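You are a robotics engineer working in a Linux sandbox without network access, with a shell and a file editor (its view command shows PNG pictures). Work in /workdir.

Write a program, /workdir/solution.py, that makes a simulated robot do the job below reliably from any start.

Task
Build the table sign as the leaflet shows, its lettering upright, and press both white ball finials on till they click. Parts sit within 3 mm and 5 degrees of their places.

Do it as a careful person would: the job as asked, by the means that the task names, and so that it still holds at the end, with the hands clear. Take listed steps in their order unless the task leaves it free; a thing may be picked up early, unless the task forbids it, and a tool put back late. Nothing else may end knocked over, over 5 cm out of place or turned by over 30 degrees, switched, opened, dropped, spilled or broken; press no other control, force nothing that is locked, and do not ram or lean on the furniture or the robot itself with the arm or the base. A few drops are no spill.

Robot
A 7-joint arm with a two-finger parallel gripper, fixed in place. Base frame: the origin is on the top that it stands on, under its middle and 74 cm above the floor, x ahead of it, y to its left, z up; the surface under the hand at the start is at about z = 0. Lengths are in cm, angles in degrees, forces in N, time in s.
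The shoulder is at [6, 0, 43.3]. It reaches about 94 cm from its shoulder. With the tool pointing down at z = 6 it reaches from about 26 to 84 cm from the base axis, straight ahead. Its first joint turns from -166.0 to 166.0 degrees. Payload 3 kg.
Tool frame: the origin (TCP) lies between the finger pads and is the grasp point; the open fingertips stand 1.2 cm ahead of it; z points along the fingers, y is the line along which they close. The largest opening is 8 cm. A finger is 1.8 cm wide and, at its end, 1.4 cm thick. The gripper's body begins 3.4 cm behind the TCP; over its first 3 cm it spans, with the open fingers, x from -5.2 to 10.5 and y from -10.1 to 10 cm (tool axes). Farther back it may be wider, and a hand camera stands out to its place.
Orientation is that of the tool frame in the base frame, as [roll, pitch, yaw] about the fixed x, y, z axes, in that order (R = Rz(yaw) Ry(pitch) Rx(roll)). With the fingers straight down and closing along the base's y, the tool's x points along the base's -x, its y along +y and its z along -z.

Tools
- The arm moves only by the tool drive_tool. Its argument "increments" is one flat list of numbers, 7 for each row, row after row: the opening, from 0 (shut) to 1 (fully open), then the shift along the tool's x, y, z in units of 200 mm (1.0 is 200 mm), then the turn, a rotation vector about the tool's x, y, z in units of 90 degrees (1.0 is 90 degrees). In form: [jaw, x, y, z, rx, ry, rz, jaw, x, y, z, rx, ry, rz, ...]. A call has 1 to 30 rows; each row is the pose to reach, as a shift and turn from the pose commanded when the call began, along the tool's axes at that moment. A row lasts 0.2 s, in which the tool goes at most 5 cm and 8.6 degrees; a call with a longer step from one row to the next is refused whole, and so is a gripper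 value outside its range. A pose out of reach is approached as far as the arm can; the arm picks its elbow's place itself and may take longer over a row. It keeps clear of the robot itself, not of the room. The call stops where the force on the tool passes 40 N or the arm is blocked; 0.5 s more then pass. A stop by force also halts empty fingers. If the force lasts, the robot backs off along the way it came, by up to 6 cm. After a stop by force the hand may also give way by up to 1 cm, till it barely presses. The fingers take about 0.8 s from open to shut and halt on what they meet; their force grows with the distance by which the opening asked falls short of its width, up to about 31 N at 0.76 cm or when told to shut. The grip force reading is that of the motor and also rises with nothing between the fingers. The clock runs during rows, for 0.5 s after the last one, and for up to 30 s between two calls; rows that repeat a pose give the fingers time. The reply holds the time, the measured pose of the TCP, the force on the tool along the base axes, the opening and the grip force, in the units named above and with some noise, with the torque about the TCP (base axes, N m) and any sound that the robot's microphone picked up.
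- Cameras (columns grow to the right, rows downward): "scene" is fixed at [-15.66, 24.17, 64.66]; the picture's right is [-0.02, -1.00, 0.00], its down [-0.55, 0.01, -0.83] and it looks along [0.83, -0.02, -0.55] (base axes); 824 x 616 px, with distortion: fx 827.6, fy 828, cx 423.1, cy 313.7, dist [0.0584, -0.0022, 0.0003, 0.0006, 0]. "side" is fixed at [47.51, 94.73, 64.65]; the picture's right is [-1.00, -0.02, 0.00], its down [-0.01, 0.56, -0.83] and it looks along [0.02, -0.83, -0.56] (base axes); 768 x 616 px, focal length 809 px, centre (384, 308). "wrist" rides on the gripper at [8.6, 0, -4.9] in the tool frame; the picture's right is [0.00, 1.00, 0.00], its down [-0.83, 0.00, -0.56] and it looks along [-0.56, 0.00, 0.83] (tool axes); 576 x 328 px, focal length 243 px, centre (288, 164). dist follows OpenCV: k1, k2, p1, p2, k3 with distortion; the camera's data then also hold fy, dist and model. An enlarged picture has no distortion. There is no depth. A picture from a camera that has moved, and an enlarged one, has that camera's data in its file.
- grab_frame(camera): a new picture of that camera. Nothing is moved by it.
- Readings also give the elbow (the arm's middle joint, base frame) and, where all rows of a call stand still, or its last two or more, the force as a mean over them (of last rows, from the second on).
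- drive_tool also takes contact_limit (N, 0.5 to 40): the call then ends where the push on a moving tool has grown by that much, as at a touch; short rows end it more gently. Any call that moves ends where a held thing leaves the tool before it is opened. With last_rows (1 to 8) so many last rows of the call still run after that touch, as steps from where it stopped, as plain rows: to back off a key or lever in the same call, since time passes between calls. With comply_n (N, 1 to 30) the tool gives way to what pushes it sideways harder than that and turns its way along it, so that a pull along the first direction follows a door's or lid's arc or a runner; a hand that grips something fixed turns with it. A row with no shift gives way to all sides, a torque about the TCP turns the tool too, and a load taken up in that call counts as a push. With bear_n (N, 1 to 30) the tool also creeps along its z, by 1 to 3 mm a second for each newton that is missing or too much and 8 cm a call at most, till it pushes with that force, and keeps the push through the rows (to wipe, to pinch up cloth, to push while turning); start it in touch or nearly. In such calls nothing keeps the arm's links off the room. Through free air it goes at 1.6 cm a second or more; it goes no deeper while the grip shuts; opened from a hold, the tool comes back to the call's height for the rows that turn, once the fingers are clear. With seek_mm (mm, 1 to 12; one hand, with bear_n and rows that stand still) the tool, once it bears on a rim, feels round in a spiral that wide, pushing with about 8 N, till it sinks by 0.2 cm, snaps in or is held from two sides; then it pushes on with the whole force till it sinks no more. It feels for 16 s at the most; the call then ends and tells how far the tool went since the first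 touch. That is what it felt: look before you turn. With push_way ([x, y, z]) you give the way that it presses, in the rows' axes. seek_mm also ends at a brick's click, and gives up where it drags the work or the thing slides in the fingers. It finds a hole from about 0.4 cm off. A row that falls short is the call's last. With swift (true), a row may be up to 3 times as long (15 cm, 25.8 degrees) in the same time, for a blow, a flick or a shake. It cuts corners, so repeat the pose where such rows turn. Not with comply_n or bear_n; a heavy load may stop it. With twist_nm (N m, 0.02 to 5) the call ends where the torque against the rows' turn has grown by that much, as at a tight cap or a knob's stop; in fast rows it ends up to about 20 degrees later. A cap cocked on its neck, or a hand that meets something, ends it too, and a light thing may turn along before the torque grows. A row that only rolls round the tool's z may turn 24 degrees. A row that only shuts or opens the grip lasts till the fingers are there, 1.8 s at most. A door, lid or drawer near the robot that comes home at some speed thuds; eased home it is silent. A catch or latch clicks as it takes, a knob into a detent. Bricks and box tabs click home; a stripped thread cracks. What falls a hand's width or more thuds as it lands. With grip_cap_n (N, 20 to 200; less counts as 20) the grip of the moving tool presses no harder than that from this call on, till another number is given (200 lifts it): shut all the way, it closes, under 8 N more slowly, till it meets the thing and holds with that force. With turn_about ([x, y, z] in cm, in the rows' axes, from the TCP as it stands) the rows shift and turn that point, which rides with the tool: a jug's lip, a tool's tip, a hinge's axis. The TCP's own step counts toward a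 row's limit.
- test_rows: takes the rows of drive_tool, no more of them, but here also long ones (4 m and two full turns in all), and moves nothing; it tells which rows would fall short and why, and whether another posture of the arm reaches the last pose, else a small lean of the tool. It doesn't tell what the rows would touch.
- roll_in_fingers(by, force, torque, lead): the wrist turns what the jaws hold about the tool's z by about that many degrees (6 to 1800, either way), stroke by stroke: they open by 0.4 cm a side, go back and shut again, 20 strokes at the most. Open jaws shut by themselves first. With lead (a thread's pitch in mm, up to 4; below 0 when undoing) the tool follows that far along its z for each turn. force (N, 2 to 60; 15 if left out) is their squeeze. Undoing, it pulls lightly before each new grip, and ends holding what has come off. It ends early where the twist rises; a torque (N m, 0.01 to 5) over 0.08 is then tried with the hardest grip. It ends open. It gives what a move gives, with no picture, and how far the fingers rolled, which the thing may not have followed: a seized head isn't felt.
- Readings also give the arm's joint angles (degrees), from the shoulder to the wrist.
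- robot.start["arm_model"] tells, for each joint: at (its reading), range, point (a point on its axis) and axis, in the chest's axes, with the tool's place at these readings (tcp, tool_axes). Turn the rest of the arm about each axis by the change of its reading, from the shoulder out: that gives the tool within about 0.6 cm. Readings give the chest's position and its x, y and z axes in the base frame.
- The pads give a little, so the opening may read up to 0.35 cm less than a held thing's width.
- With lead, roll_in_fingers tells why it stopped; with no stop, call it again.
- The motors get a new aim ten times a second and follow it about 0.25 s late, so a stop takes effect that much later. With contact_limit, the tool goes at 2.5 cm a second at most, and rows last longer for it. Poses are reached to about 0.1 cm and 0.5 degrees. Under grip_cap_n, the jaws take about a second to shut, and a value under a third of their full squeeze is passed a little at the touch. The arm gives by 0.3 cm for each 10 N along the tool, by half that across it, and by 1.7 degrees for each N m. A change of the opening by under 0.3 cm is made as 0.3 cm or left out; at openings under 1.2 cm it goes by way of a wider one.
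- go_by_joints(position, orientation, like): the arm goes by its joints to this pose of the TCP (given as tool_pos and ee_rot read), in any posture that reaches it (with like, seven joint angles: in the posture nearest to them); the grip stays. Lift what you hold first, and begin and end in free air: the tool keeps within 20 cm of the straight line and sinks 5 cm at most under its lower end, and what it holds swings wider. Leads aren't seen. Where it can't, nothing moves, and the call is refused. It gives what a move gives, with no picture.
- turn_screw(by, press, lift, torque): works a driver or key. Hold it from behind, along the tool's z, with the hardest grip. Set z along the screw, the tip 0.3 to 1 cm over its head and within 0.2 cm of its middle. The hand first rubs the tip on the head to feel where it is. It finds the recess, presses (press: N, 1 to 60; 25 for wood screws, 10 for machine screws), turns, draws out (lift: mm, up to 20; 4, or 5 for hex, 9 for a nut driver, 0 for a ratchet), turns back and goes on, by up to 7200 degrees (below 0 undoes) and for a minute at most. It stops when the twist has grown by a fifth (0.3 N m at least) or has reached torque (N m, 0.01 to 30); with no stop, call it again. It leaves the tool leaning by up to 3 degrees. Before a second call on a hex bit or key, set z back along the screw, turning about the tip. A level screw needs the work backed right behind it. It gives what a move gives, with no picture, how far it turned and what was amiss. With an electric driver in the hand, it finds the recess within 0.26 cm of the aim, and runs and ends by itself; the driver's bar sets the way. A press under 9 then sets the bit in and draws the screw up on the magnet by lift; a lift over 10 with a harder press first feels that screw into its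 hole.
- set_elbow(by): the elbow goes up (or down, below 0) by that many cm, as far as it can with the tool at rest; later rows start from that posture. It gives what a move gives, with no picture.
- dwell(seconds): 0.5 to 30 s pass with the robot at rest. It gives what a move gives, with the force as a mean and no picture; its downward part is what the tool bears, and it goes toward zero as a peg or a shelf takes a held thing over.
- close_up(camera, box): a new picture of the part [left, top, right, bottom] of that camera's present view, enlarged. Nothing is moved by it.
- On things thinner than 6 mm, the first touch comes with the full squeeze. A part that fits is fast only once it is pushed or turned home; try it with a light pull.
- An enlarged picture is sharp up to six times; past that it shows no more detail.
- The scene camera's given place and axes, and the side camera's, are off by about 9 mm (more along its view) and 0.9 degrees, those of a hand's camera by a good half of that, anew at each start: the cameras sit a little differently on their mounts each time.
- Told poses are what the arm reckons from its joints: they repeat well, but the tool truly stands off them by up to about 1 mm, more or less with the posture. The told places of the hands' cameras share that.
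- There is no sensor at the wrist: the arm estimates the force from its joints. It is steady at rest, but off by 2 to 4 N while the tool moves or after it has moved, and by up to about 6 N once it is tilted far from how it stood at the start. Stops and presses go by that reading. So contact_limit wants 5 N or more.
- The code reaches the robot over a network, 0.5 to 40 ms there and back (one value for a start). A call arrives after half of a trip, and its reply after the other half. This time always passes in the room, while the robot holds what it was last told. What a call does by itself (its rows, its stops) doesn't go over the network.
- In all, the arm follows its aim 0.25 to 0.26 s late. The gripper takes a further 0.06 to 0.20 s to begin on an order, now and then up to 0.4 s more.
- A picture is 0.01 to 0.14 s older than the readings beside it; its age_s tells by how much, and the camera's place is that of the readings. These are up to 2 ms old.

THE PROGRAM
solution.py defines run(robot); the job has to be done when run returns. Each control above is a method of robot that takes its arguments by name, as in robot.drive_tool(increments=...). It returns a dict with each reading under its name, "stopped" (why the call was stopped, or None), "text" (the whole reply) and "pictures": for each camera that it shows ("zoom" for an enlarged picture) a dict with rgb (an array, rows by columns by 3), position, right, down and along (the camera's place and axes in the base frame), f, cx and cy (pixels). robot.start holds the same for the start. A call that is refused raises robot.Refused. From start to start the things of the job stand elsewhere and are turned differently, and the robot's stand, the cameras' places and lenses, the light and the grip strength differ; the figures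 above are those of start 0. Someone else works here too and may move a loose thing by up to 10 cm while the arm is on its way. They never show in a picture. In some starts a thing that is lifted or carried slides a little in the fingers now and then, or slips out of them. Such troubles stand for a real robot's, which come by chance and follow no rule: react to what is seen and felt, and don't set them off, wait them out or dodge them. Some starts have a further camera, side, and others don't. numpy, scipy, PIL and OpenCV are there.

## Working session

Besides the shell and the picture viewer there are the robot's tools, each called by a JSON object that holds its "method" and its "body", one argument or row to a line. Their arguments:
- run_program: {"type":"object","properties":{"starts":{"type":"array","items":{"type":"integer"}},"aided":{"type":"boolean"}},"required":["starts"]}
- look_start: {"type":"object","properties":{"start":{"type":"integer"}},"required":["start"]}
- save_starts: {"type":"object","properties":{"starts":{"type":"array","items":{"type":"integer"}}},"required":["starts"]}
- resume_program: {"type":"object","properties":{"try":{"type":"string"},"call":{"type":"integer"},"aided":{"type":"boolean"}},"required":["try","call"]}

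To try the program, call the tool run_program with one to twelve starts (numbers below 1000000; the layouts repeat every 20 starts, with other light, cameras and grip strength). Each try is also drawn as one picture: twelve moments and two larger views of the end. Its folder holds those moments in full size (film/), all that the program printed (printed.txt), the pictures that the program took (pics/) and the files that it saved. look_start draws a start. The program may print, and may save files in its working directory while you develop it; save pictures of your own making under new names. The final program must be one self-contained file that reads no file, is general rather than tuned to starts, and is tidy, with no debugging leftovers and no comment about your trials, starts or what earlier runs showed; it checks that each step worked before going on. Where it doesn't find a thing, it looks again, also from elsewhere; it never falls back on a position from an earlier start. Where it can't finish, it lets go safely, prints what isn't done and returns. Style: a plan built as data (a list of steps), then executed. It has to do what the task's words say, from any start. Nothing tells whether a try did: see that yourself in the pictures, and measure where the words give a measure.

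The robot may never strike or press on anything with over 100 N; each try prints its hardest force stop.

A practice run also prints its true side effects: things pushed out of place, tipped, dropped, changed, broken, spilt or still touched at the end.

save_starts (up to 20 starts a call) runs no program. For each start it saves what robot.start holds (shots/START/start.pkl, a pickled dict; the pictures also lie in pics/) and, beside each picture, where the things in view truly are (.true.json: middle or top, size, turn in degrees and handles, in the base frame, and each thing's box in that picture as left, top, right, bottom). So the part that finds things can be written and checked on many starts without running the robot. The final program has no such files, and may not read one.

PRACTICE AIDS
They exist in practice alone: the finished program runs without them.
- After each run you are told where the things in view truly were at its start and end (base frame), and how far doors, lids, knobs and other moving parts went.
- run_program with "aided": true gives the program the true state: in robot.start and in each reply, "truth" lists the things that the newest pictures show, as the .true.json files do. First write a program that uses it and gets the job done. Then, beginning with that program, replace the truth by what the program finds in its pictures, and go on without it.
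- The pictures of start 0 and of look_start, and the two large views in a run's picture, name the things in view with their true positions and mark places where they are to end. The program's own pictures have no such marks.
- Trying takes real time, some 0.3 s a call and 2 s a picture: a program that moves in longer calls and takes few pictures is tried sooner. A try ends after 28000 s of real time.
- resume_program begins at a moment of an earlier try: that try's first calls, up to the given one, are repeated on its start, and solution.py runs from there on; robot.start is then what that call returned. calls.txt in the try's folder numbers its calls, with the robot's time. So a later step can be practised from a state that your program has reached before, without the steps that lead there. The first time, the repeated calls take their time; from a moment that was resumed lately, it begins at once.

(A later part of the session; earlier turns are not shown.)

```bash
cd /workdir && for s in 589 6 8 2 18 1; do echo "## $s"; grep -E '^(free spot|set aside|EXAMINED|TROUBLE|DROPPED|best grip)' runs/051_start$s/debug.txt | cut -c1-150; done
```

```text
## 589
free spot [37. 39.  0.] 13.361330327217372 0.96875
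set aside 11 pick slant 20 handle 1.7 put slant 20 lean 0 -> 0
EXAMINED finial q 0.87 [36.83 39.3   1.19] lean 2 [(52, 45), (45, 45), (2, 75)] [('inial', [36.8, 39.4, 1.1], 28.0, 0), ('inial', [47.9, 5.2, 1.1], -4
best grip post 4.7 ([0.0, -0.0, 12.1], [-0.0, -170.0, -0.0])
TROUBLE the post has slid far in the fingers [('foot', [40.5, 15.8, 1.6], -101.0, 0), ('post', [58.5, 29.8, 8.0], -45.0, 0), ('post', [63.1, 25.3, 11.
EXAMINED post q 0.85 [63.1  25.35  7.87] lean 0 [(0, 321)] [('post', [58.5, 29.8, 8.0], -45.0, 0), ('post', [63.1, 25.3, 8.0], -45.0, 0)]
best grip post 6.7 ([-0.0, 0.0, 12.1], [-0.0, -170.0, -0.0])
DROPPED [('post', [58.5, 29.8, 8.0], -45.0, 0), ('post', [50.1, 9.0, 1.1], -67.0, 90)]
TROUBLE the post is not in the fingers [('foot', [40.5, 15.8, 1.6], -101.0, 0), ('post', [58.5, 29.8, 8.0], -45.0, 0), ('post', [50.1, 9.0, 1.1], -67.
EXAMINED post q 0.90 [50.09  8.95  0.92] lean 90 [(90, 219), (90, 421), (90, 445)] [('post', [58.5, 29.8, 8.0], -45.0, 0), ('post', [50.1, 9.0, 1.1], 
best grip post inf False
free spot [26. 25.  0.] 10.679012855859552 0.9895833333333334
free spot [27. 32.  0.] 11.143901038839463 0.9479166666666666
free spot [46. 39.  0.] 8.254551389351732 1.0
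free spot [51. 43.  0.] 7.493735607818444 1.0
set aside 116 pick slant 10 handle 4.1 put slant 10 lean 90 -> 90
EXAMINED post q 0.93 [46.26 39.04  0.97] lean 90 [(90, 588)] [('post', [58.5, 29.8, 8.0], -45.0, 0), ('post', [46.2, 39.0, 1.1], -90.0, 90)]
best grip post inf False
free spot [53. 45.  0.] 12.435648037950063 1.0
set aside 34 pick slant 10 handle 12.1 put slant 80 lean 90 -> 0
TROUBLE the post is not where it was seen [('foot', [40.5, 15.8, 1.6], -101.0, 0), ('post', [58.5, 29.8, 8.0], -45.0, 0), ('post', [47.8, 43.8, 1.1], 
EXAMINED post q 0.69 [48.32 43.01  0.32] lean 90 [(90, 247)] [('post', [58.5, 29.8, 8.0], -45.0, 0), ('post', [47.8, 43.8, 1.1], -118.0, 90)]
EXAMINED post q 0.91 [47.82 43.75  0.98] lean 90 [(90, 269), (90, 499), (90, 578)] [('post', [58.5, 29.8, 8.0], -45.0, 0), ('post', [47.8, 43.8, 1.1],
best grip post inf False
free spot [49. 48.  0.] 14.253465289326243 1.0
set aside 32 pick slant 10 handle 12.1 put slant 80 lean 90 -> 0
EXAMINED post q 0.87 [49.45 48.31  7.2 ] lean 0 [(0, 408)] [('post', [58.5, 29.8, 8.0], -45.0, 0), ('post', [49.4, 48.3, 7.3], 90.0, 0)]
best grip post 9.0 ([0.0, 0.0, 12.1], [-0.0, -170.0, -0.0])
best grip post 5.3 ([0.0, 0.0, 12.1], [122.0, -122.0, 10.7])
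## 6
free spot [-1. 37.  0.] 12.243501615148855 0.9895833333333334
set aside 9 pick slant 20 handle 1.7 put slant 20 lean 0 -> 0
EXAMINED finial q 0.93 [-0.45 37.46  1.19] lean 1 [(47, 54), (79, 59), (1, 81)] [('inial', [-0.4, 37.4, 1.1], 118.0, 0), ('inial', [28.7, 31.2, 1.1], 
best grip post 4.6 ([0.0, 0.0, 12.1], [179.3, -0.0, -15.7])
DROPPED [('post', [20.3, 57.5, 8.0], 0.0, 0), ('post', [21.6, 43.5, 4.3], 87.0, 90)]
TROUBLE the post is not in the fingers [('foot', [22.5, 41.1, 1.6], 11.0, 0), ('post', [20.3, 57.5, 8.0], 0.0, 0), ('post', [21.6, 43.5, 4.3], 87.0, 9
EXAMINED post q 0.91 [21.61 43.6   4.27] lean 90 [(90, 284), (90, 406), (90, 478)] [('post', [20.3, 57.5, 8.0], 0.0, 0), ('post', [21.6, 43.5, 4.3], 8
best grip post inf False
free spot [ 4. 50.  0.] 10.383163504817492 1.0
set aside 69 pick slant 30 handle 12.1 put slant 60 lean 90 -> 0
EXAMINED post q 0.88 [ 4.42 49.94  7.27] lean 0 [(0, 421)] [('post', [20.3, 57.5, 8.0], 0.0, 0), ('post', [4.5, 49.9, 7.3], -1.0, 0)]
best grip post 5.6 ([0.0, 0.0, 12.1], [122.0, -122.0, 10.7])
best grip post 5.4 ([-0.0, 0.0, 12.1], [179.3, 0.0, 15.7])
## 8
best grip post 5.1 ([0.0, 0.0, 12.1], [-0.0, -170.0, -0.0])
DROPPED [('post', [51.5, 29.8, 8.0], -45.0, 0), ('post', [45.9, 28.7, 1.1], 98.0, 90)]
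TROUBLE the post is not in the fingers [('foot', [35.6, 17.5, 1.6], 82.0, 0), ('post', [51.5, 29.8, 8.0], -45.0, 0), ('post', [45.9, 28.7, 1.1], 98.0,
EXAMINED post q 0.92 [45.85 28.78  0.97] lean 90 [(90, 336), (90, 464), (90, 525)] [('post', [51.5, 29.8, 8.0], -45.0, 0), ('post', [45.9, 28.7, 1.1],
best grip post inf False
free spot [30. 37.  0.] 9.182793624656796 0.9895833333333334
set aside 21 pick slant 20 handle 12.1 put slant 70 lean 90 -> 0
EXAMINED post q 0.89 [29.76 37.14  7.18] lean 0 [(0, 468)] [('post', [51.5, 29.8, 8.0], -45.0, 0), ('post', [29.8, 37.1, 7.3], 0.0, 0)]
best grip post 6.6 ([0.0, 0.0, 12.1], [-0.0, -170.0, -0.0])
best grip post 6.5 ([0.0, 0.0, 12.1], [122.0, -122.0, 10.7])
TROUBLE the post has slid far in the fingers [('foot', [35.6, 17.5, 1.6], 82.0, 0), ('post', [36.6, 24.1, 8.7], 82.0, 0), ('post', [29.7, 36.9, 10.3],
EXAMINED post q 0.89 [29.77 37.14  7.16] lean 0 [(0, 470)] [('post', [36.6, 24.1, 8.7], 82.0, 0), ('post', [29.8, 37.1, 7.3], 0.0, 0)]
best grip post 7.8 ([-0.0, 0.0, 12.1], [122.0, -122.0, 10.7])
## 2
free spot [47. -1.  0.] 12.577230758720042 1.0
set aside 12 pick slant 20 handle 1.7 put slant 20 lean 0 -> 0
TROUBLE the finial is not in the fingers [('foot', [42.1, -17.1, 1.6], -22.0, 0), ('post', [57.5, -20.3, 8.0], -90.0, 0), ('post', [57.5, -26.7, 8.0],
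EXAMINED finial q 0.93 [21.63 -5.65  1.19] lean 2 [(81, 51), (80, 54), (2, 87)] [('inial', [10.9, -29.5, 1.1], 143.0, 0), ('inial', [21.6, -5.6, 1.1],
best grip post 4.6 ([0.0, 0.0, 12.1], [-0.0, -170.0, -0.0])
TROUBLE the post does not come up [('foot', [42.1, -17.1, 1.6], -22.0, 0), ('post', [57.5, -20.3, 8.0], -90.0, 0), ('post', [57.5, -26.7, 9.1], -90.0,
EXAMINED post q 0.87 [ 57.5  -26.7    7.96] lean 0 [(0, 335)] [('post', [57.5, -20.3, 8.0], -90.0, 0), ('post', [57.5, -26.6, 8.0], -89.0, 0)]
best grip post 7.2 ([0.0, 0.0, 12.1], [-0.0, -170.0, -0.0])
DROPPED [('post', [51.4, -19.1, 10.5], -90.0, 0), ('post', [57.5, -26.6, 8.0], -89.0, 0)]
TROUBLE the post is not in the fingers [('foot', [42.1, -17.1, 1.6], -22.0, 0), ('post', [51.4, -19.1, 10.5], -90.0, 0), ('post', [57.5, -26.6, 8.0], 
EXAMINED post q 0.41 [ 49.69 -18.98   8.64] lean 0 [(0, -37)] [('post', [51.4, -19.1, 10.5], -90.0, 0), ('post', [57.5, -26.6, 8.0], -89.0, 0)]
EXAMINED post q 0.25 [ 54.33 -25.15   3.23] lean 117 [(62, -156), (118, -147), (117, -142)] [('post', [51.4, -19.1, 10.5], -90.0, 0), ('post', [57.5, 
EXAMINED post q 0.37 [ 54.76 -24.78   2.61] lean 62 [(65, -115), (65, -109), (62, -56)] [('post', [51.4, -19.1, 10.5], -90.0, 0), ('post', [57.5, -26.
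EXAMINED post q 0.42 [65.88 11.21 -1.53] lean 90 [(90, -43), (90, -47), (90, -28)] [('post', [51.4, -19.1, 10.5], -90.0, 0), ('post', [57.5, -26.6, 8.
EXAMINED post q 0.88 [ 21.64 -31.48  -0.32] lean 80 [(104, 35), (80, 49), (78, 27)] [('post', [51.4, -19.1, 10.5], -90.0, 0), ('post', [57.5, -26.6, 8
best grip post 8.3 ([0.0, 0.0, 12.1], [179.3, -0.0, -15.7])
best grip post inf False
free spot [50. -1.  0.] 14.143791927666495 1.0
free spot [44.  2.  0.] 14.393962280959059 0.96875
free spot [56. -4.  0.] 10.445330778175283 1.0
free spot [ 39. -33.   0.] 9.672361224128984 0.9583333333333334
TROUBLE the hand has no room to move the post [('foot', [42.1, -17.1, 1.6], -22.0, 0), ('post', [51.5, -19.1, 10.5], -90.0, 0), ('post', [48.2, -19.6,
best grip post inf False
free spot [53. -1.  0.] 15.236228594010637 1.0
free spot [47.  2.  0.] 15.536736621672159 0.9583333333333334
free spot [59. -5.  0.] 12.466412239346536 1.0
free spot [41.  2.  0.] 13.10928532361643 0.96875
TROUBLE the hand has no room to move the post [('foot', [42.1, -17.1, 1.6], -22.0, 0), ('post', [51.5, -19.1, 10.5], -90.0, 0), ('post', [48.2, -19.6,
best grip post inf False
free spot [53. -1.  0.] 15.236228594010637 1.0
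free spot [59. -1.  0.] 13.775959633020033 1.0
free spot [47. -1.  0.] 13.051355261322353 1.0
free spot [41.  4.  0.] 15.279069186921657 0.8958333333333334
TROUBLE the hand has no room to move the post [('foot', [42.1, -17.1, 1.6], -22.0, 0), ('post', [51.5, -19.1, 10.5], -90.0, 0), ('post', [48.2, -19.6,
best grip post inf False
free spot [56. -1.  0.] 16.21446388378164 1.0
free spot [50.  2.  0.] 16.369221281189205 0.9479166666666666
free spot [44.  2.  0.] 14.393962280959059 0.96875
free spot [ 39. -33.   0.] 9.672361224128984 0.9583333333333334
TROUBLE the hand has no room to move the post [('foot', [42.1, -17.1, 1.6], -22.0, 0), ('post', [51.5, -19.1, 10.5], -90.0, 0), ('post', [48.2, -19.6,
best grip post inf False
free spot [56. -1.  0.] 16.21446388378164 1.0
free spot [47. -1.  0.] 13.051355261322353 1.0
free spot [62. -5.  0.] 12.203434656717466 1.0
free spot [62.  3.  0.] 12.011073453075852 0.9479166666666666
TROUBLE the hand has no room to move the post [('foot', [42.1, -17.1, 1.6], -22.0, 0), ('post', [51.5, -19.1, 10.5], -90.0, 0), ('post', [48.2, -19.6,
best grip post inf False
free spot [50. -1.  0.] 14.143791927666495 1.0
free spot [59. -1.  0.] 16.160590744860933 1.0
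free spot [44.  5.  0.] 16.749727618261876 0.8958333333333334
free spot [38.  2.  0.] 11.83931369116271 0.96875
TROUBLE the hand has no room to move the post [('foot', [42.1, -17.1, 1.6], -22.0, 0), ('post', [51.5, -19.1, 10.5], -90.0, 0), ('post', [48.2, -19.6,
best grip post inf False
free spot [56. -1.  0.] 16.21446388378164 1.0
free spot [50.  5.  0.] 16.473448675023327 0.875
free spot [44.  2.  0.] 14.393962280959059 0.96875
free spot [62. -1.  0.] 16.106717605940222 1.0
TROUBLE the hand has no room to move the post [('foot', [42.1, -17.1, 1.6], -22.0, 0), ('post', [51.5, -19.1, 10.5], -90.0, 0), ('post', [48.2, -19.6,
best grip post inf False
free spot [56. -1.  0.] 16.21446388378164 1.0
free spot [50.  2.  0.] 16.96331619564432 0.9479166666666666
free spot [65. -1.  0.] 13.97826654331243 1.0
free spot [44.  2.  0.] 14.393962280959059 0.96875
TROUBLE the hand has no room to move the post [('foot', [42.1, -17.1, 1.6], -22.0, 0), ('post', [51.5, -19.1, 10.5], -90.0, 0), ('post', [48.2, -19.6,
best grip post inf False
free spot [56. -1.  0.] 16.21446388378164 1.0
free spot [50.  2.  0.] 16.96331619564432 0.9479166666666666
free spot [62.  3.  0.] 16.854562643354775 0.9479166666666666
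free spot [44.  2.  0.] 14.393962280959059 0.96875
TROUBLE the hand has no room to move the post [('foot', [42.1, -17.1, 1.6], -22.0, 0), ('post', [51.5, -19.1, 10.5], -90.0, 0), ('post', [48.2, -19.6,
best grip post inf False
free spot [59. -1.  0.] 16.160590744860933 1.0
free spot [53. -1.  0.] 15.236228594010637 1.0
free spot [65. -1.  0.] 16.73978201763388 1.0
free spot [44.  2.  0.] 14.393962280959059 0.96875
TROUBLE the hand has no room to move the post [('foot', [42.1, -17.1, 1.6], -22.0, 0), ('post', [51.5, -19.1, 10.5], -90.0, 0), ('post', [48.2, -19.6,
## 18
best grip post 4.0 ([0.0, 0.0, 12.1], [-0.0, -180.0, -0.0])
DROPPED [('post', [5.2, 58.4, 1.1], 79.0, 90), ('post', [21.7, 67.5, 8.0], 0.0, 0)]
TROUBLE the post is not in the fingers [('foot', [14.0, 51.0, 1.6], 19.0, 0), ('post', [5.2, 58.4, 1.1], 79.0, 90), ('post', [21.7, 67.5, 8.0], 0.0, 0
EXAMINED post q 0.92 [ 5.21 58.41  1.04] lean 90 [(90, 404), (90, 514), (90, 577)] [('post', [5.2, 58.4, 1.1], 79.0, 90), ('post', [21.7, 67.5, 8.0], 
best grip post inf False
free spot [-4. 37.  0.] 12.347864521216396 1.0
set aside 25 pick slant 0 handle 10.1 put slant 90 lean 90 -> 0
EXAMINED post q 0.88 [-3.73 36.73  7.26] lean 0 [(0, 430)] [('post', [-3.7, 36.7, 7.3], 0.0, 0), ('post', [21.7, 67.5, 8.0], 0.0, 0)]
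best grip post 4.9 ([0.0, 0.0, 12.1], [180.0, 0.0, 0.0])
best grip post 12.6 ([0.0, 0.0, 12.1], [-0.0, -160.0, -0.0])
## 1
best grip post 3.9 ([0.0, 0.0, 12.1], [0.0, 180.0, 0.0])
TROUBLE the post has slid far in the fingers [('foot', [54.4, 24.3, 1.6], 127.0, 0), ('post', [62.1, 40.4, 8.0], -45.0, 0), ('post', [66.6, 35.9, 10.9
EXAMINED post q 0.86 [66.5  35.9   7.92] lean 0 [(0, 310)] [('post', [62.1, 40.4, 8.0], -45.0, 0), ('post', [66.5, 35.9, 8.0], -45.0, 0)]
best grip post 5.1 ([-0.0, 0.0, 12.1], [0.0, 180.0, 0.0])
TROUBLE the post has slid far in the fingers [('foot', [54.4, 24.3, 1.6], 127.0, 0), ('post', [62.1, 40.4, 11.0], -45.0, 0), ('post', [66.5, 35.9, 8.0
EXAMINED post q 0.86 [62.03 40.48  7.93] lean 0 [(0, 333)] [('post', [62.0, 40.5, 8.0], -45.0, 0), ('post', [66.5, 35.9, 8.0], -45.0, 0)]
best grip post 6.2 ([0.0, -0.0, 12.1], [179.3, 0.0, -15.7])
DROPPED [('post', [52.7, 38.2, 1.1], -43.0, 90), ('post', [66.5, 35.9, 8.0], -45.0, 0)]
TROUBLE the post is not in the fingers [('foot', [54.4, 24.3, 1.6], 127.0, 0), ('post', [52.7, 38.2, 1.1], -43.0, 90), ('post', [66.5, 35.9, 8.0], -45
EXAMINED post q 0.92 [52.63 38.22  1.07] lean 90 [(90, 393), (90, 520), (90, 590)] [('post', [52.7, 38.2, 1.1], -43.0, 90), ('post', [66.5, 35.9, 8.0]
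best grip post inf False
free spot [40. 41.  0.] 8.725594143578903 1.0
set aside 17 pick slant 20 handle 12.1 put slant 70 lean 90 -> 0
TROUBLE the post is not in the fingers [('foot', [54.4, 24.3, 1.6], 127.0, 0), ('post', [51.5, 38.3, 1.1], -23.0, 90), ('post', [66.5, 35.9, 8.0], -45
EXAMINED post q 0.89 [51.49 38.22  1.07] lean 90 [(90, 529)] [('post', [51.5, 38.3, 1.1], -23.0, 90), ('post', [66.5, 35.9, 8.0], -45.0, 0)]
best grip post inf False
free spot [42. 43.  0.] 12.568289121542119 1.0
set aside 21 pick slant 30 handle 12.1 put slant 60 lean 90 -> 0
EXAMINED post q 0.81 [41.88 43.17  7.24] lean 0 [(0, 378)] [('post', [41.9, 43.2, 7.3], 0.0, 0), ('post', [66.5, 35.9, 8.0], -45.0, 0)]
best grip post 5.9 ([-0.0, 0.0, 12.1], [180.0, -0.0, -0.0])
best grip post 3.6 ([0.0, 0.0, 12.1], [127.3, -127.3, -0.0])
```

View /workdir/runs/051_start2/film.png

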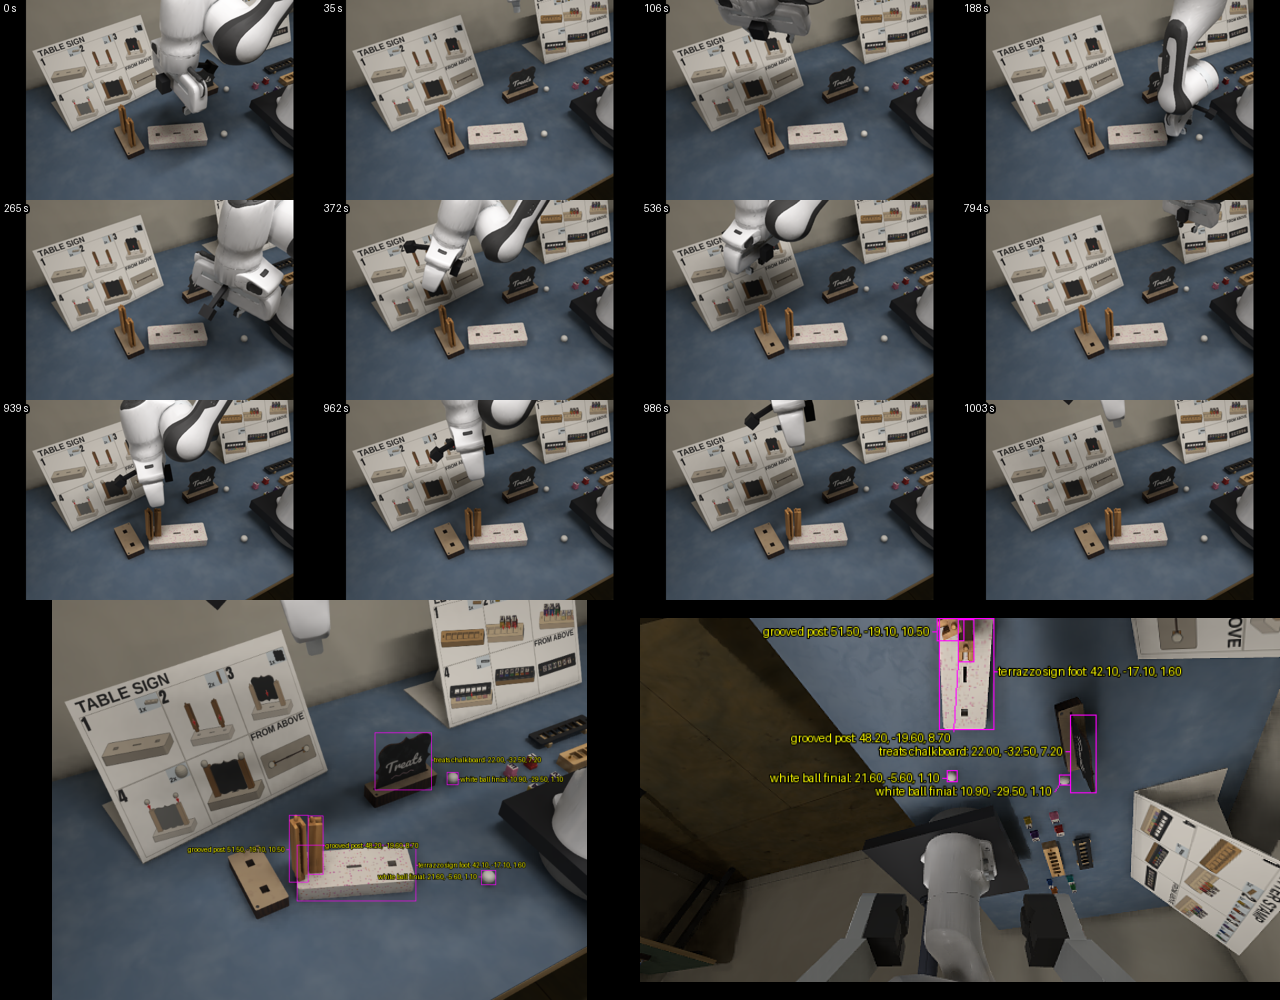

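```bash
cd /workdir && cat src/fa_spot.py src/g_eyes.py; sed -n 80,114p src/c_kit.py
```

```text
# ---------------------------------------------------------------- spotting things in wide pictures

Pattern = namedtuple("Pattern", "outlines cell yaws shade", defaults=["warmth"])
"""Level outlines, each a height and corners; the search's steps; the shade that is higher on the outlines' left."""


def oblong(length, width, x=0.0):
    return np.array([(1, 1), (-1, 1), (-1, -1), (1, -1), (1, 1)]) * (length / 2, width / 2) + (x, 0)


PATTERNS = {
    "foot": Pattern([(FOOT_TOP, oblong(20, 8)), (FOOT_TOP, oblong(2.56, 0.52)[::-1])]
                    + [(FOOT_TOP, oblong(1.44, 1.24, x)[::-1]) for x in (-SOCKET_X, SOCKET_X)], 0.4, range(0, 180, 4)),
    "rack": Pattern([(RACK_TOP, oblong(13, 6))], 0.4, range(0, 180, 5)),
    "easel": Pattern([(EASEL_TOP, oblong(15, 4.45))], 0.4, range(0, 180, 5)),
    "finial": Pattern([(BALL_MIDDLE, lathe([(1.2, 0)])[np.arange(25) % 24, :2])], 0.25, [0]),
    "leaflet": Pattern([(0.35, [(-21, -8), (-21, -9.65), (21, -9.65), (21, -8)]), (26.45, [(21, 5.5), (-21, 5.5)])]
                       + [(z, [(x, y - x / 7), (x, y + x / 7)]) for z, y in ((7, -5.8), (18, 0.6)) for x in (-21, 21)],
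                       0.7, range(0, 360, 3)),
}


def slopes(views, grid, height, shade):
    """Which way a shade rises, on a level plane as the views show it."""
    points = np.dstack([grid, np.full(grid.shape[:2], height)])
    total = np.zeros(grid.shape, np.float32)
    for view in views:
        pixels = view.project(points)
        plane = cv2.GaussianBlur(sample(getattr(view, shade), pixels), (0, 0), 0.7)
        slope = np.dstack([cv2.Sobel(plane, cv2.CV_32F, *axis, scale=0.25) for axis in ((1, 0), (0, 1))])
        seen = cv2.erode(view.shows(pixels, 2).astype(np.uint8), np.ones((7, 7)))
        total += slope * (seen / (norm(slope) + 0.08))[..., None]
    return total / len(views)


def spot(pattern, views, middle, radius):
    """Yields the poses where the pattern's outlines fit best, each with its score."""
    steps = np.arange(-radius, radius, pattern.cell)
    grid = np.dstack(np.meshgrid(steps, steps)) + middle[:2]
    strokes = {}
    for height, corners in pattern.outlines:
        for a, b in zip(np.array(corners, float), corners[1:]):
            count = int(np.ceil(2 * norm(b - a) / pattern.cell))
            left = np.array([a[1] - b[1], b[0] - a[0]]) / count
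            strokes.setdefault(height, []).extend((a + (k + 0.5) / count * (b - a), left) for k in range(count))
    strokes = {height: np.array(rows) for height, rows in strokes.items()}
    length = sum(norm(rows[:, 1]).sum() for rows in strokes.values())
    maps = {height: cv2.split(slopes(views, grid, height, pattern.shade)) for height in strokes}
    best, turns = np.full(grid.shape[:2], -1.0), np.zeros(grid.shape[:2])
    for yaw in pattern.yaws:
        score = 0
        for height, rows in strokes.items():
            points, normals = (rows @ flat(0, 0, 0, yaw)[:2, :2].T).transpose(1, 0, 2)
            cells = np.round(points / pattern.cell).astype(int)
            half = np.abs(cells).max()
            for image, weights in zip(maps[height], normals.T):
                kernel = np.zeros((2 * half + 1, 2 * half + 1), np.float32)
                np.add.at(kernel, (half + cells[:, 1], half + cells[:, 0]), weights / length)
                score = score + cv2.filter2D(image, -1, kernel, borderType=cv2.BORDER_CONSTANT)
        turns[score > best] = yaw
        best = np.maximum(best, score)
    while best.max() > 0.15:
        cell = np.unravel_index(best.argmax(), best.shape)
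        yield flat(*grid[cell], 0, turns[cell]), best[cell]
        best[norm(grid - grid[cell]) < 7 * pattern.cell] = 0


def blocked(eye, points, parts):
    """Which points have one of the parts between them and the eye."""
    return np.any([part.hides(eye, points, 0.3) for part in parts], axis=0)


def fallen_posts(views, middle):
    """The middle and the direction of whatever looks most like a post that lies flat, or with one end on something."""
    found = []
    for height, slope in ((1.1, 0), (4.0, 0), (2.7, 14), (4.0, 28)):
        axis = pose(turn=(0, -slope, 0))[:3, 0]
        half = np.array([(0, -1.25), (6.8, -1.25), (6.8, 1.25), (0, 1.25)]) * (axis[0], 1)
        halves = [(height + 3.4 * end * axis[2], end * half) for end in (1, -1)]
        pattern = Pattern(halves, 0.4, range(0, 360, 6), "tint")
        for frame, score in itertools.islice(spot(pattern, views, middle, 30), 2):
            found.append((score, carry(frame, UP * height), frame[:3, :3] @ axis))
    return [lead for score, *lead in sorted(found, key=lambda lead: -lead[0]) if score > 0.4]


def fallen_boards(views, middle, table):
    """Yields the poses in which the board's outline best takes in a slate-coloured patch of all the views."""
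    outline = board_outline()[::2]
    inner = np.vstack([0.88 * outline, 0.6 * outline[::3], 0.3 * outline[::7]])
    probes = np.vstack([inner, 1.14 * outline])
    weights = np.r_[np.full(len(inner), 1 / len(inner)), np.full(len(outline), -0.8 / len(outline))]
    maps = [view.slate(table).astype(np.float32) - 0.5 for view in views]
    random, found = np.random.default_rng(0), []
    for _ in range(3):
        places = middle * (1, 1, 0) + random.uniform((-25, -25, 0), (25, 25, 9), (30000, 3))
        turns = Rotation.from_euler("xyz", random.uniform(-180, 180, (30000, 3)) * (0.3, 0.3, 1), degrees=True)
        turns = turns * Rotation.from_euler("x", 90, degrees=True)
        for keep, sway in ((300, 2.0), (200, 1.4), (100, 1.0), (50, 0.6), (20, 0.4), (10, 0.2), (1, 0.0)):
            points = np.einsum("nij,pj->npi", turns.as_matrix(), probes) + places[:, None]
            scores = np.mean([sample(cv2.GaussianBlur(image, (0, 0), 1 + sway), view.project(points)) @ weights
                              for image, view in zip(maps, views)], axis=0)
            scores -= (points[:, :len(inner), 2].min(1) < -0.5) + sum(norm(places - place) < 7 for place in found)
            best = np.argsort(-scores)[np.arange(6000) % keep]
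            places = places[best] + random.normal(0, sway / 2, (6000, 3))
            turns = Rotation.from_rotvec(random.normal(0, 6 * sway, (6000, 3)), degrees=True) * turns[best]
        debug("board lead", scores.max().round(2), places[0].round(1))  # DEBUG
        if scores.max() < 0.25:
            return
        found.append(places[0])
        yield pose(places[0], turns[0].as_rotvec(degrees=True))


def by_lettering(frame, views, others):
    """The board's pose, turned in its plane so that the white word runs level and the pink wave lies under it."""
    steps = np.arange(-4.4, 4.5, 0.1)
    grid = box(steps, (0,), steps)
    white, pink = np.zeros((2, len(grid)))
    for view in views:
        facing = unit(view.eye - frame[:3, 3]) @ frame[:3, 1]
        points = carry(frame, grid + (0, np.sign(facing) * BOARD_THICKNESS / 2, 0))
        seen = view.shows(view.project(points), 1) & ~blocked(view.eye, points + unit(view.eye - points), others)
        if seen.any():
            light = np.log(sample(view.tones, view.project(points[seen])[None])[0])
            light = abs(facing) * (light - np.median(light, axis=0))
            white[seen] += light[:, 1]
            pink[seen] += light[:, 0] - light[:, 1]
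    turns, scores = [pose(turn=(0, angle, 0)) for angle in (0, 90, 180, 270)], []
    for turn in turns:
        x, _, z = carry(inverse(turn), grid).T
        ends, wave = (np.abs(x) > 3) & (np.abs(z) < 1.2), (np.abs(x) < 2.6) & (np.abs(z + 2.5) < 0.5)
        scores.append(white[ends].mean() + (white + 6 * pink)[wave].mean() + 0.15 * (frame @ turn)[2, 2])
    debug("lettering", np.round(scores, 2))  # DEBUG
    return frame @ turns[np.argmax(scores)]


def post_guesses(middle, axis):
    """The poses of a post that lies along an axis, with either end first."""
    turns = [flat(*middle, heading(way)) @ pose(turn=(0, np.degrees(np.arccos(way[2])), 0)) for way in (axis, -axis)]
    return [turn @ flat(0, 0, -POST_TOP / 2, roll) for turn in turns for roll in range(0, 360, 45)]


def ball_guesses(middle):
    """The poses in which a finial may have come to rest."""
    turns = [(0, 0), (0, 180), *itertools.product(range(0, 360, 20), (55, 80, 101, 126, 147))]
    return [flat(*middle, yaw) @ pose(turn=(0, lean, 0)) @ pose(-UP * BALL_MIDDLE) for yaw, lean in turns]


# ---------------------------------------------------------------- the cameras

class Eyes:
    """Takes pictures, with the arm at rest. seat is the wrist camera's pose in the tool frame."""

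    def __init__(self, robot, hand):
        self.robot, self.hand = robot, hand
        self.first = robot.start["pictures"]
        self.seat = inverse(hand.tool) @ camera_pose(self.first["wrist"])

    def view(self, camera, picture):
        frame = self.hand.tool @ self.seat if camera == "wrist" else camera_pose(picture)
        view = View(picture, frame, self.hand.tool, self.hand.opening)
        view.camera, view.picture = camera, picture  # DEBUG
        return view

    def whole(self, camera="wrist"):
        return logged(self.view(camera, self.robot.grab_frame(camera=camera)["pictures"][camera]))

    def close(self, points, slack):
        """An enlarged wrist picture of the points and slack cm around them, or None where they are out of view."""
        wide = self.view("wrist", self.first["wrist"])
        pixels = wide.project(points)
        inside = wide.shows(pixels)
        if not inside.any():
            return None
        pad = slack * wide.focus[0] / norm(points[inside] - wide.eye).mean()
        pixels = np.clip(pixels, 0, wide.size)
        low, high = pixels.min(0) - pad, pixels.max(0) + pad
        half = wide.size / 2 * np.clip(((high - low) / wide.size).max(), 1 / 6, 0.95)
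        middle = np.clip((low + high) / 2, half, wide.size - half)
        window = np.r_[middle - half, middle + half].astype(int).tolist()
        return logged(self.view("wrist", self.robot.close_up(camera="wrist", box=window)["pictures"]["zoom"]))


def finger_lines(side):
    """The edges of a finger that the wrist camera sees."""
    lines = np.array([(0.788, 0.080, 1.105, 0.810, 1.360, 1.103), (0.898, 0.943, -0.417, 0.885, 0.950, 0.763),
                      (0.892, 1.438, -0.417, 0.893, 1.427, 0.763), (0.876, 0.300, -0.475, 0.871, 0.850, -0.478),
                      (-0.869, 0.060, -0.477, -0.876, 0.800, -0.493), (-0.803, 0.809, -0.524, 0.797, 0.806, -0.531),
                      (0.914, 1.588, -0.578, 0.962, 1.997, -1.262), (-0.804, -0.012, -0.492, -0.353, -0.004, -0.492)])
    core = box((-0.1, 0.1), (side * 0.4, side * 0.5), (0.3, 0.4))
    front = (1, 0, 0)
    return Shape([core], [(a, b, front, front, True) for a, b in lines.reshape(-1, 2, 3) * (1, side, 1)], 0.04)


FOOT = slab(20, 8, FOOT_TOP, 0.6, [(-SOCKET_X, 1.44, 1.24), (SOCKET_X, 1.44, 1.24), (0, 2.56, 0.52)])
RACK = slab(13, 6, RACK_TOP, 0.3)
EASEL = slab(15, 4.45, EASEL_TOP, 0.3, [(0, 13.1, 0.44)])
POST = post_shape()
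BOARD = board_shape()
BALL = ball_shape()
LEAFLET = leaflet_shape()
PLINTH = Shape([box((-20, 15.5), (-12, 24), (5.5, 10.5)), box((-12, 15), (-9, 9), (0, 30))], [])
MAST = Shape([prism(rounded(7, 7, 3) + (-15, 18.5), (10, 100))], [])
FINGERS = {side: finger_shape(side) for side in (-1, 1)}
FINGER_LINES = {side: finger_lines(side) for side in (-1, 1)}

POST_HEAD = box((-1.1, 1.1), (-0.9, 0.9), (POST_TOP - 1.5, PEG_TOP))
BOARD_EDGE = np.array([[(6, 0, -3.8), (6, 0, 3.8)], [(6, 0, 3.8), (5.3, 0, 5.3)],
                       [(5.3, 0, 5.3), (3.8, 0, 6)], [(3.8, 0, 6), (1, 0, 5.6)]])

GROUPS = {
    "foot": [("foot", FOOT, np.eye(4))],
    "rack": [("rack", RACK, np.eye(4))] + [("post", POST, flat(x, 0, 0.7)) for x in (-RACK_X, RACK_X)],
    "easel": [("easel", EASEL, np.eye(4)), ("board", BOARD, flat(0, 0, BOARD_IN_EASEL))],
    "finial": [("finial", BALL, np.eye(4))],
}
```

```bash
cd /workdir && cat src/f_vision.py src/z_debug.py; grep -h '^EXAMINED' runs/0[2-5]*/debug.txt | awk '$4>=0.55' | sed -E 's/\[\(.(foot|post|inial|board).*//' | cut -c1-110 | sort -k2,2 -k4,4n | awk '{print}' | grep -E 'post|board' | head -90
```

```text
# ---------------------------------------------------------------- pictures

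def camera_pose(picture):
    frame = pose(picture["position"])
    axes = np.array([picture["right"], picture["down"], picture["along"]]).T
    frame[:3, :3] = Rotation.from_matrix(axes).as_matrix()
    return frame


def sample(image, pixels):
    """The image's values at pixel positions of shape (rows, columns, 2)."""
    grid = (pixels - 0.5).astype(np.float32)
    return cv2.remap(image, grid[..., 0], grid[..., 1], cv2.INTER_LINEAR, borderMode=cv2.BORDER_CONSTANT)


def doubled(normals):
    """Directions as doubled angles, so that opposite ones are equal."""
    x, y = normals.T
    return np.c_[x * x - y * y, 2 * x * y]


class View:
    """A picture, the pose of its camera, and where the hand was."""

    def __init__(self, picture, frame, tool, opening):
        self.rgb = picture["rgb"]
        self.size = np.array(self.rgb.shape[1::-1])
        self.focus = np.array([picture["f"], picture.get("fy", picture["f"])])
        self.centre = np.array([picture["cx"], picture["cy"]])
        self.barrel = picture.get("dist", (0.0, 0.0))[:2]
        self.frame, self.tool, self.opening = frame, tool, opening
        self.eye = frame[:3, 3]

    def project(self, points):
        local = (points - self.eye) @ self.frame[:3, :3]
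        plane = local[..., :2] / np.maximum(local[..., 2:], 1e-3)
        square = np.minimum((plane ** 2).sum(-1, keepdims=True), 2)
        return self.centre + self.focus * plane * (1 + self.barrel[0] * square + self.barrel[1] * square ** 2)

    def shows(self, pixels, border=0):
        return ((pixels > border) & (pixels < self.size - border)).all(-1)

    def tones(self):
        return cv2.GaussianBlur(np.sqrt(self.rgb.astype(np.float32) + 4), (0, 0), 0.9)

    def warmth(self):
        """High on everything white or wooden, low on the table and on what is dark."""
        return 2 * np.log(self.tones[..., 0]) - 0.8 * np.log(self.tones[..., 2])

    def tint(self):
        """Red against blue, whatever the brightness."""
        return 2 * np.log(self.tones[..., 0] / self.tones[..., 2])

    def slate(self, table):
        """Near 1 on what is darker and less blue than the table, thin bright strokes left out."""
        ground = np.log(cv2.morphologyEx(self.tones, cv2.MORPH_OPEN, np.ones((7, 7))))
        light, tint = 2 * ground.mean(2), 2 * (ground[..., 0] - ground[..., 2]) - table
        dark = np.median(light[np.abs(tint) < 0.1]) - light
        return np.clip(dark / 0.3 - 0.3, 0, 1) * np.clip(np.minimum(tint / 0.08 - 0.8, (0.75 - tint) / 0.15), 0, 1)

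    def tint_at(self, points):
        """The tint where points of shape (rows, columns, 3) show; not a number where they are out of view."""
        pixels = self.project(points)
        return np.where(self.shows(pixels, 1), sample(self.tint, pixels), np.nan)

    def grain(self):
        """The gradient that noise alone gives."""
        return float(np.median(norm(self.tones[:, 2:] - self.tones[:, :-2]))) + 0.01

    def directions(self):
        """Edge directions as doubled angles, of length near 1 on any clear edge."""
        dx, dy = (cv2.Sobel(self.tones, cv2.CV_32F, *axis, scale=0.25) for axis in ((1, 0), (0, 1)))
        xx, yy, xy = (dx * dx).sum(2), (dy * dy).sum(2), (dx * dy).sum(2)
        level = cv2.dilate(xx + yy, np.ones((5, 5))) + (4 * self.grain) ** 2
        return np.dstack([(xx - yy) / level, 2 * xy / level])

    def edges_near(self, pixels, normals, reach):
        """How far along each normal the nearest clear edge lies, and how clear it is."""
        offsets = np.arange(-reach - 2, reach + 3)
        across = pixels[:, None] + offsets[:, None] * normals[:, None]
        along = normals[:, None, ::-1] * (1, -1)
        profile = np.mean([sample(self.tones, across + k * along) for k in (-1.5, 0, 1.5)], axis=0)
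        slope = norm(profile[:, 2:] - profile[:, :-2])
        before, here, after = slope[:, :-2], slope[:, 1:-1], slope[:, 2:]
        offsets = offsets[2:-2]
        peaks = np.where((here >= before) & (here >= after), here, 0)
        best = np.arange(len(pixels)), np.argmax(peaks * np.exp(-(offsets / reach) ** 2 * 1.5), axis=1)
        fine = 0.5 * (before - after)[best] / np.minimum((before - 2 * here + after)[best], -1e-6)
        gaps = offsets[best[1]] + np.clip(fine, -1, 1)
        found = sample(self.directions, across[best[0], best[1] + 2][None])[0]
        parallel = (unit(found) * doubled(normals)).sum(1) > 0.6
        return gaps, parallel * np.clip(peaks[best] / self.grain / 2.5 - 0.6, 0, 1)


# ---------------------------------------------------------------- fitting a shape's edges to pictures

class Part:
    """A shape and its pose: in the base frame, or in the tool frame while it is held.

    home is where it last stood; bumps are the lines of closing along which the fingers met something there.
    """

    def __init__(self, name, shape, frame, held=False):
        self.name, self.shape, self.frame, self.held = name, shape, frame, held
        self.home, self.mounted, self.bumps = frame, False, []

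    def at(self, tool):
        return tool @ self.frame if self.held else self.frame

    def middle(self):
        return carry(self.frame, self.shape.middle)

    def hides(self, eye, points, margin):
        back = inverse(self.frame)
        return self.shape.hides(carry(back, eye), carry(back, points), margin)


Match = namedtuple("Match", "change quality count")
"""A change of pose, the share of the visible edge points that pictures then confirm, and how many there are."""


def fingers(opening, shapes=FINGERS):
    return [Part("finger", shapes[side], pose((0, side * opening / 2, 0)), held=True) for side in (-1, 1)]


def trace(parts, change, pivot, view, blockers):
    """The parts' visible edge points in a view: pixels, normals, and pixel rates for a shift and a turn."""
    parent = view.tool if parts[0].held else np.eye(4)
    placed = [(part.shape, parent @ change @ part.frame) for part in parts]
    points, tangents = [], []
    for shape, frame in placed:
        keep = shape.facing(carry(inverse(frame), view.eye))
        points.append(carry(frame, shape.points[keep]))
        tangents.append(shape.tangents[keep] @ frame[:3, :3].T)
    points, tangents = np.vstack(points), np.vstack(tangents)
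    keep = view.shows(view.project(points), 4)
    points, tangents = points[keep], tangents[keep]
    hiders = [(*item, -0.01) for item in placed] + [(p.shape, p.at(view.tool), 0.06) for p in blockers]
    for shape, frame, margin in hiders:
        back = inverse(frame)
        keep = ~shape.hides(carry(back, view.eye), carry(back, points), margin)
        points, tangents = points[keep], tangents[keep]
    pixels = view.project(points)
    along = view.project(points + 0.01 * tangents) - pixels
    arm = points - carry(parent, pivot)
    moves = [axis + 0 * arm for axis in parent[:3, :3].T]
    moves += [np.radians(np.cross(axis, arm)) for axis in parent[:3, :3].T]
    rates = np.stack([(view.project(points + 0.01 * move) - pixels) * 100 for move in moves], axis=-1)
    stretch = np.sqrt(norm(along) / max(norm(along).max(initial=0), 1e-9))
    return pixels, unit(along)[:, ::-1] * (1, -1), rates, stretch


def nudge(pivot, step):
    return pose(pivot + step[:3], step[3:]) @ pose(-pivot)


def align(traces, views, spread, random):
    """The shift and turn, within the spread, that lays the traced edges on edges of the same direction."""
    middle, scatter = np.zeros(6), np.diag(spread ** 2)
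    best = middle
    for _ in range(7):
        tries = random.multivariate_normal(middle, scatter, 1500)
        tries[0] = best
        score, count = np.zeros(len(tries)), 1e-9
        for (pixels, normals, rates, weight), view in zip(traces, views):
            if len(pixels) < 3:
                continue
            pick = random.permutation(len(pixels))[:160]
            moved = pixels[pick] + np.einsum("nij,kj->kni", rates[pick], tries)
            sway = np.median(np.einsum("kni,ni->kn", moved - pixels[pick], normals[pick]).std(0))
            blur = np.clip(sway / 5, 0.8, 12)
            found = sample(cv2.GaussianBlur(view.directions, (0, 0), blur), moved) * (1 + blur / 2)
            score += (found * doubled(normals[pick])).sum(-1) @ weight[pick]
            count += weight[pick].sum()
        score = score / count - 0.004 * ((tries / spread) ** 2).sum(1)
        elite = tries[np.argsort(-score)[:40]]
        best, middle = elite[0], elite[:10].mean(0)
        scatter = 0.8 * np.cov(elite.T) + 0.1 * scatter
    return best


def fit(parts, views, spread, blockers, pivot, search=True):
    """Fits parts, as one rigid body, to the edges in the views.

    spread tells how far it may be off: along and about the axes of the frame that it is given in.
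    Without search, only the edges right beside its own are tried, which is quick.
    """
    spread = np.array(spread, float)
    pivot = np.array(pivot, float)

    def traced(total):
        return [trace(parts, nudge(pivot, total), pivot + total[:3], view, blockers) for view in views]

    def refine(total):
        for reach in (7, 5, 4, 3, 3):
            rows = [(np.einsum("ni,nij->nj", normals, rates), *view.edges_near(pixels, normals, reach), weight,
                     norm(rates[:, 0, :3]))
                    for (pixels, normals, rates, weight), view in zip(traced(total), views) if len(pixels)]
            if sum(len(row[0]) for row in rows) < 10:
                return Match(np.zeros(6), 0.0, 0.0)
            rates, gaps, clear, weight, scale = (np.concatenate(column) for column in zip(*rows))
            step = np.zeros(6)
            for _ in range(5):
                left = gaps - rates @ step
                trust = 0.3 * weight * clear / (1 + (left / (reach / 4)) ** 2)
                square = (rates.T * trust) @ rates + np.diag(spread ** -2)
                step = np.linalg.solve(square, (rates.T * trust) @ gaps - total / spread ** 2)
            total = total + step
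        confirmed = np.minimum(3 * clear, 1) / (1 + (left / np.clip(0.025 * scale, 1.3, 2.5)) ** 4)
        return Match(total, np.average(confirmed, weights=weight), weight.sum())

    random = np.random.default_rng(0)
    best = refine(np.zeros(6))
    for anew in (True, False, True, False) if search else ():
        middle = np.zeros(6) if anew else best.change
        guess = middle + align(traced(middle), views, spread if anew else spread / 3, random)
        best = max(best, refine(guess), key=lambda match: match.quality)
        if best.quality > 0.85:
            break
    return best._replace(change=nudge(pivot, best.change))
LOG = []
def debug(*a):
    with open("debug.txt", "a") as f: print(*a, file=f)
def logged(view):
    LOG.append(dict(picture=view.picture, camera=view.camera, tool=view.tool, frame=view.frame, opening=view.opening, tag=TAG[0]))
    return view
TAG = [""]
def save_log():
    import pickle
    pickle.dump(LOG, open("log.pkl", "wb"))
ROBOT = []
def start_debug(robot):
    ROBOT.append(robot)
def truth(name, cam="wrist"):
    robot = ROBOT[0]
    if "truth" not in robot.start: return ""
    name = dict(board="chalk").get(name, name)
    return [(t["name"].split()[-1][-5:], t["centre"], t["yaw"], t["tilt"]) for t in robot.grab_frame(camera=cam)["truth"] if name in t["name"] and "letter" not in t["name"]]
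def show(f): return np.round(f[:3, 3], 2).tolist(), np.round(turn_of(f), 1).tolist()
EXAMINED board q 0.80 [27.21 27.19  7.35] lean 4 [(4, 482)] 
EXAMINED board q 0.82 [52.81  6.83  7.05] lean 0 [(0, 485)] 
EXAMINED board q 0.85 [46.7  13.12  1.98] lean 92 [(92, 660)] 
EXAMINED board q 0.88 [22.28 46.15  0.22] lean 90 [(90, 813)] 
EXAMINED board q 0.88 [32.43 22.14  7.23] lean 0 [(0, 556)] 
EXAMINED board q 0.89 [22.25 46.08  0.16] lean 90 [(90, 835)] 
EXAMINED board q 0.91 [27.08 27.59  7.09] lean 4 [(4, 596)] 
EXAMINED post q 0.69 [48.32 43.01  0.32] lean 90 [(90, 247)] 
EXAMINED post q 0.76 [21.71 72.51  7.83] lean 0 [(0, 247)] 
EXAMINED post q 0.76 [21.72 72.53  7.86] lean 0 [(0, 255)] 
EXAMINED post q 0.77 [21.7  72.54  7.89] lean 0 [(0, 257)] 
EXAMINED post q 0.77 [21.71 72.49  7.86] lean 0 [(0, 277)] 
EXAMINED post q 0.78 [21.67 72.5   7.82] lean 0 [(0, 267)] 
EXAMINED post q 0.78 [21.7  72.5   7.86] lean 0 [(0, 280)] 
EXAMINED post q 0.78 [21.84 77.47  7.8 ] lean 0 [(0, 253)] 
EXAMINED post q 0.79 [21.64 62.49  7.92] lean 0 [(0, 269)] 
EXAMINED post q 0.80 [21.7  72.5   7.86] lean 0 [(0, 313)] 
EXAMINED post q 0.80 [21.7  72.51  7.85] lean 0 [(0, 314)] 
EXAMINED post q 0.80 [21.73 72.51  7.86] lean 0 [(0, 289)] 
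EXAMINED post q 0.81 [21.71 72.51  7.87] lean 0 [(0, 322)] 
EXAMINED post q 0.81 [41.88 43.17  7.24] lean 0 [(0, 378)] 
EXAMINED post q 0.82 [21.67 72.5   7.86] lean 0 [(0, 305)] 
EXAMINED post q 0.82 [21.68 72.51  7.84] lean 0 [(0, 303)] 
EXAMINED post q 0.82 [21.7  72.49  7.88] lean 0 [(0, 300)] 
EXAMINED post q 0.83 [21.66 72.51  7.85] lean 0 [(0, 309)] 
EXAMINED post q 0.83 [62.09 40.54  7.92] lean 0 [(0, 323)] 
EXAMINED post q 0.84 [-1.23 37.43  7.33] lean 0 [(0, 349)] 
EXAMINED post q 0.84 [24.21 49.77  7.25] lean 0 [(0, 409)] 
EXAMINED post q 0.85 [14.51 62.22  2.73] lean 74 [(74, 174), (74, 426), (74, 494)] 
EXAMINED post q 0.85 [63.1  25.35  7.87] lean 0 [(0, 321)] 
EXAMINED post q 0.85 [66.61 36.01  7.95] lean 0 [(0, 322)] 
EXAMINED post q 0.86 [62.03 40.48  7.93] lean 0 [(0, 333)] 
EXAMINED post q 0.86 [66.5  35.9   7.92] lean 0 [(0, 310)] 
EXAMINED post q 0.87 [ 4.97 61.78  0.82] lean 90 [(90, 246), (90, 458), (90, 520)] 
EXAMINED post q 0.87 [ 57.5  -26.7    7.96] lean 0 [(0, 335)] 
EXAMINED post q 0.87 [21.71 77.48  7.65] lean 0 [(0, 321)] 
EXAMINED post q 0.87 [21.81 77.46  7.76] lean 0 [(0, 323)] 
EXAMINED post q 0.87 [49.45 48.31  7.2 ] lean 0 [(0, 408)] 
EXAMINED post q 0.87 [62.07 40.47  7.93] lean 0 [(0, 340)] 
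EXAMINED post q 0.87 [62.09 40.53  7.92] lean 0 [(0, 361)] 
EXAMINED post q 0.88 [ 0.83 37.56  7.22] lean 0 [(0, 427)] 
EXAMINED post q 0.88 [ 21.64 -31.48  -0.32] lean 80 [(104, 35), (80, 49), (78, 27)] 
EXAMINED post q 0.88 [ 4.42 49.94  7.27] lean 0 [(0, 421)] 
EXAMINED post q 0.88 [-3.73 36.73  7.26] lean 0 [(0, 430)] 
EXAMINED post q 0.88 [14.48 62.26  2.64] lean 74 [(105, 102), (74, 447), (74, 506)] 
EXAMINED post q 0.88 [21.75 72.48  7.94] lean 0 [(0, 346)] 
EXAMINED post q 0.88 [31.38 32.35  7.15] lean 0 [(0, 399)] 
EXAMINED post q 0.88 [40.7  39.94  7.12] lean 0 [(0, 393)] 
EXAMINED post q 0.89 [-3.81 36.69  7.22] lean 0 [(0, 385)] 
EXAMINED post q 0.89 [12.59 79.9   2.01] lean 102 [(78, 357), (102, 492), (102, 514)] 
EXAMINED post q 0.89 [15.19 62.44  7.84] lean 0 [(0, 363)] 
EXAMINED post q 0.89 [15.4  72.51  8.07] lean 0 [(0, 354)] 
EXAMINED post q 0.89 [21.74 77.55  7.88] lean 0 [(0, 330)] 
EXAMINED post q 0.89 [29.76 37.14  7.18] lean 0 [(0, 468)] 
EXAMINED post q 0.89 [29.77 37.14  7.16] lean 0 [(0, 470)] 
EXAMINED post q 0.89 [47.88 17.53  2.85] lean 70 [(110, 339), (70, 401), (70, 478)] 
EXAMINED post q 0.89 [51.49 38.22  1.07] lean 90 [(90, 529)] 
EXAMINED post q 0.89 [73.69 35.93  7.96] lean 0 [(0, 339)] 
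EXAMINED post q 0.90 [ 2.97 53.12  0.73] lean 90 [(90, 541)] 
EXAMINED post q 0.90 [-3.91 36.72  1.  ] lean 90 [(90, 564)] 
EXAMINED post q 0.90 [29.51 29.89  7.18] lean 0 [(0, 455)] 
EXAMINED post q 0.90 [50.09  8.95  0.92] lean 90 [(90, 219), (90, 421), (90, 445)] 
EXAMINED post q 0.90 [51.39 29.94  7.84] lean 0 [(0, 372)] 
EXAMINED post q 0.91 [ 66.99 -22.93   0.95] lean 90 [(90, 373), (90, 511), (90, 560)] 
EXAMINED post q 0.91 [ 7.4  70.69  2.25] lean 100 [(100, 564)] 
EXAMINED post q 0.91 [ 7.95 61.63  4.24] lean 90 [(90, 137), (90, 402), (90, 479)] 
EXAMINED post q 0.91 [-0.36 52.61  7.15] lean 0 [(0, 431)] 
EXAMINED post q 0.91 [-1.04 40.42  7.18] lean 0 [(0, 431)] 
EXAMINED post q 0.91 [21.61 43.6   4.27] lean 90 [(90, 284), (90, 406), (90, 478)] 
EXAMINED post q 0.91 [36.48 35.26  0.69] lean 90 [(90, 579)] 
EXAMINED post q 0.91 [36.68 35.45  0.66] lean 90 [(90, 583)] 
EXAMINED post q 0.91 [47.82 43.75  0.98] lean 90 [(90, 269), (90, 499), (90, 578)] 
EXAMINED post q 0.92 [ 5.21 58.41  1.04] lean 90 [(90, 404), (90, 514), (90, 577)] 
EXAMINED post q 0.92 [ 6.86 70.97  2.18] lean 100 [(80, 353), (100, 478), (100, 535)] 
EXAMINED post q 0.92 [15.23 62.47  7.84] lean 0 [(0, 403)] 
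EXAMINED post q 0.92 [21.77 77.54  7.9 ] lean 0 [(0, 355)] 
EXAMINED post q 0.92 [45.85 28.78  0.97] lean 90 [(90, 336), (90, 464), (90, 525)] 
EXAMINED post q 0.92 [51.54 40.17  0.75] lean 90 [(90, 357), (90, 499), (90, 567)] 
EXAMINED post q 0.92 [52.63 38.22  1.07] lean 90 [(90, 393), (90, 520), (90, 590)] 
EXAMINED post q 0.93 [14.07 37.17  0.74] lean 90 [(90, 598)] 
EXAMINED post q 0.93 [21.57 53.76  0.89] lean 90 [(90, 577)] 
EXAMINED post q 0.93 [44.09 -0.2   0.73] lean 90 [(90, 587)] 
EXAMINED post q 0.93 [46.26 39.04  0.97] lean 90 [(90, 588)] 
EXAMINED post q 0.94 [ 2.99 53.06  0.7 ] lean 90 [(90, 381), (90, 491), (90, 554)] 
EXAMINED post q 0.94 [11.36 34.97  0.96] lean 90 [(90, 388), (90, 529), (90, 601)] 
EXAMINED post q 0.94 [35.8  21.34  0.83] lean 90 [(90, 362), (90, 539), (90, 605)] 
EXAMINED post q 0.95 [12.25 77.14  2.36] lean 103 [(77, 370), (103, 483), (103, 540)] 
```

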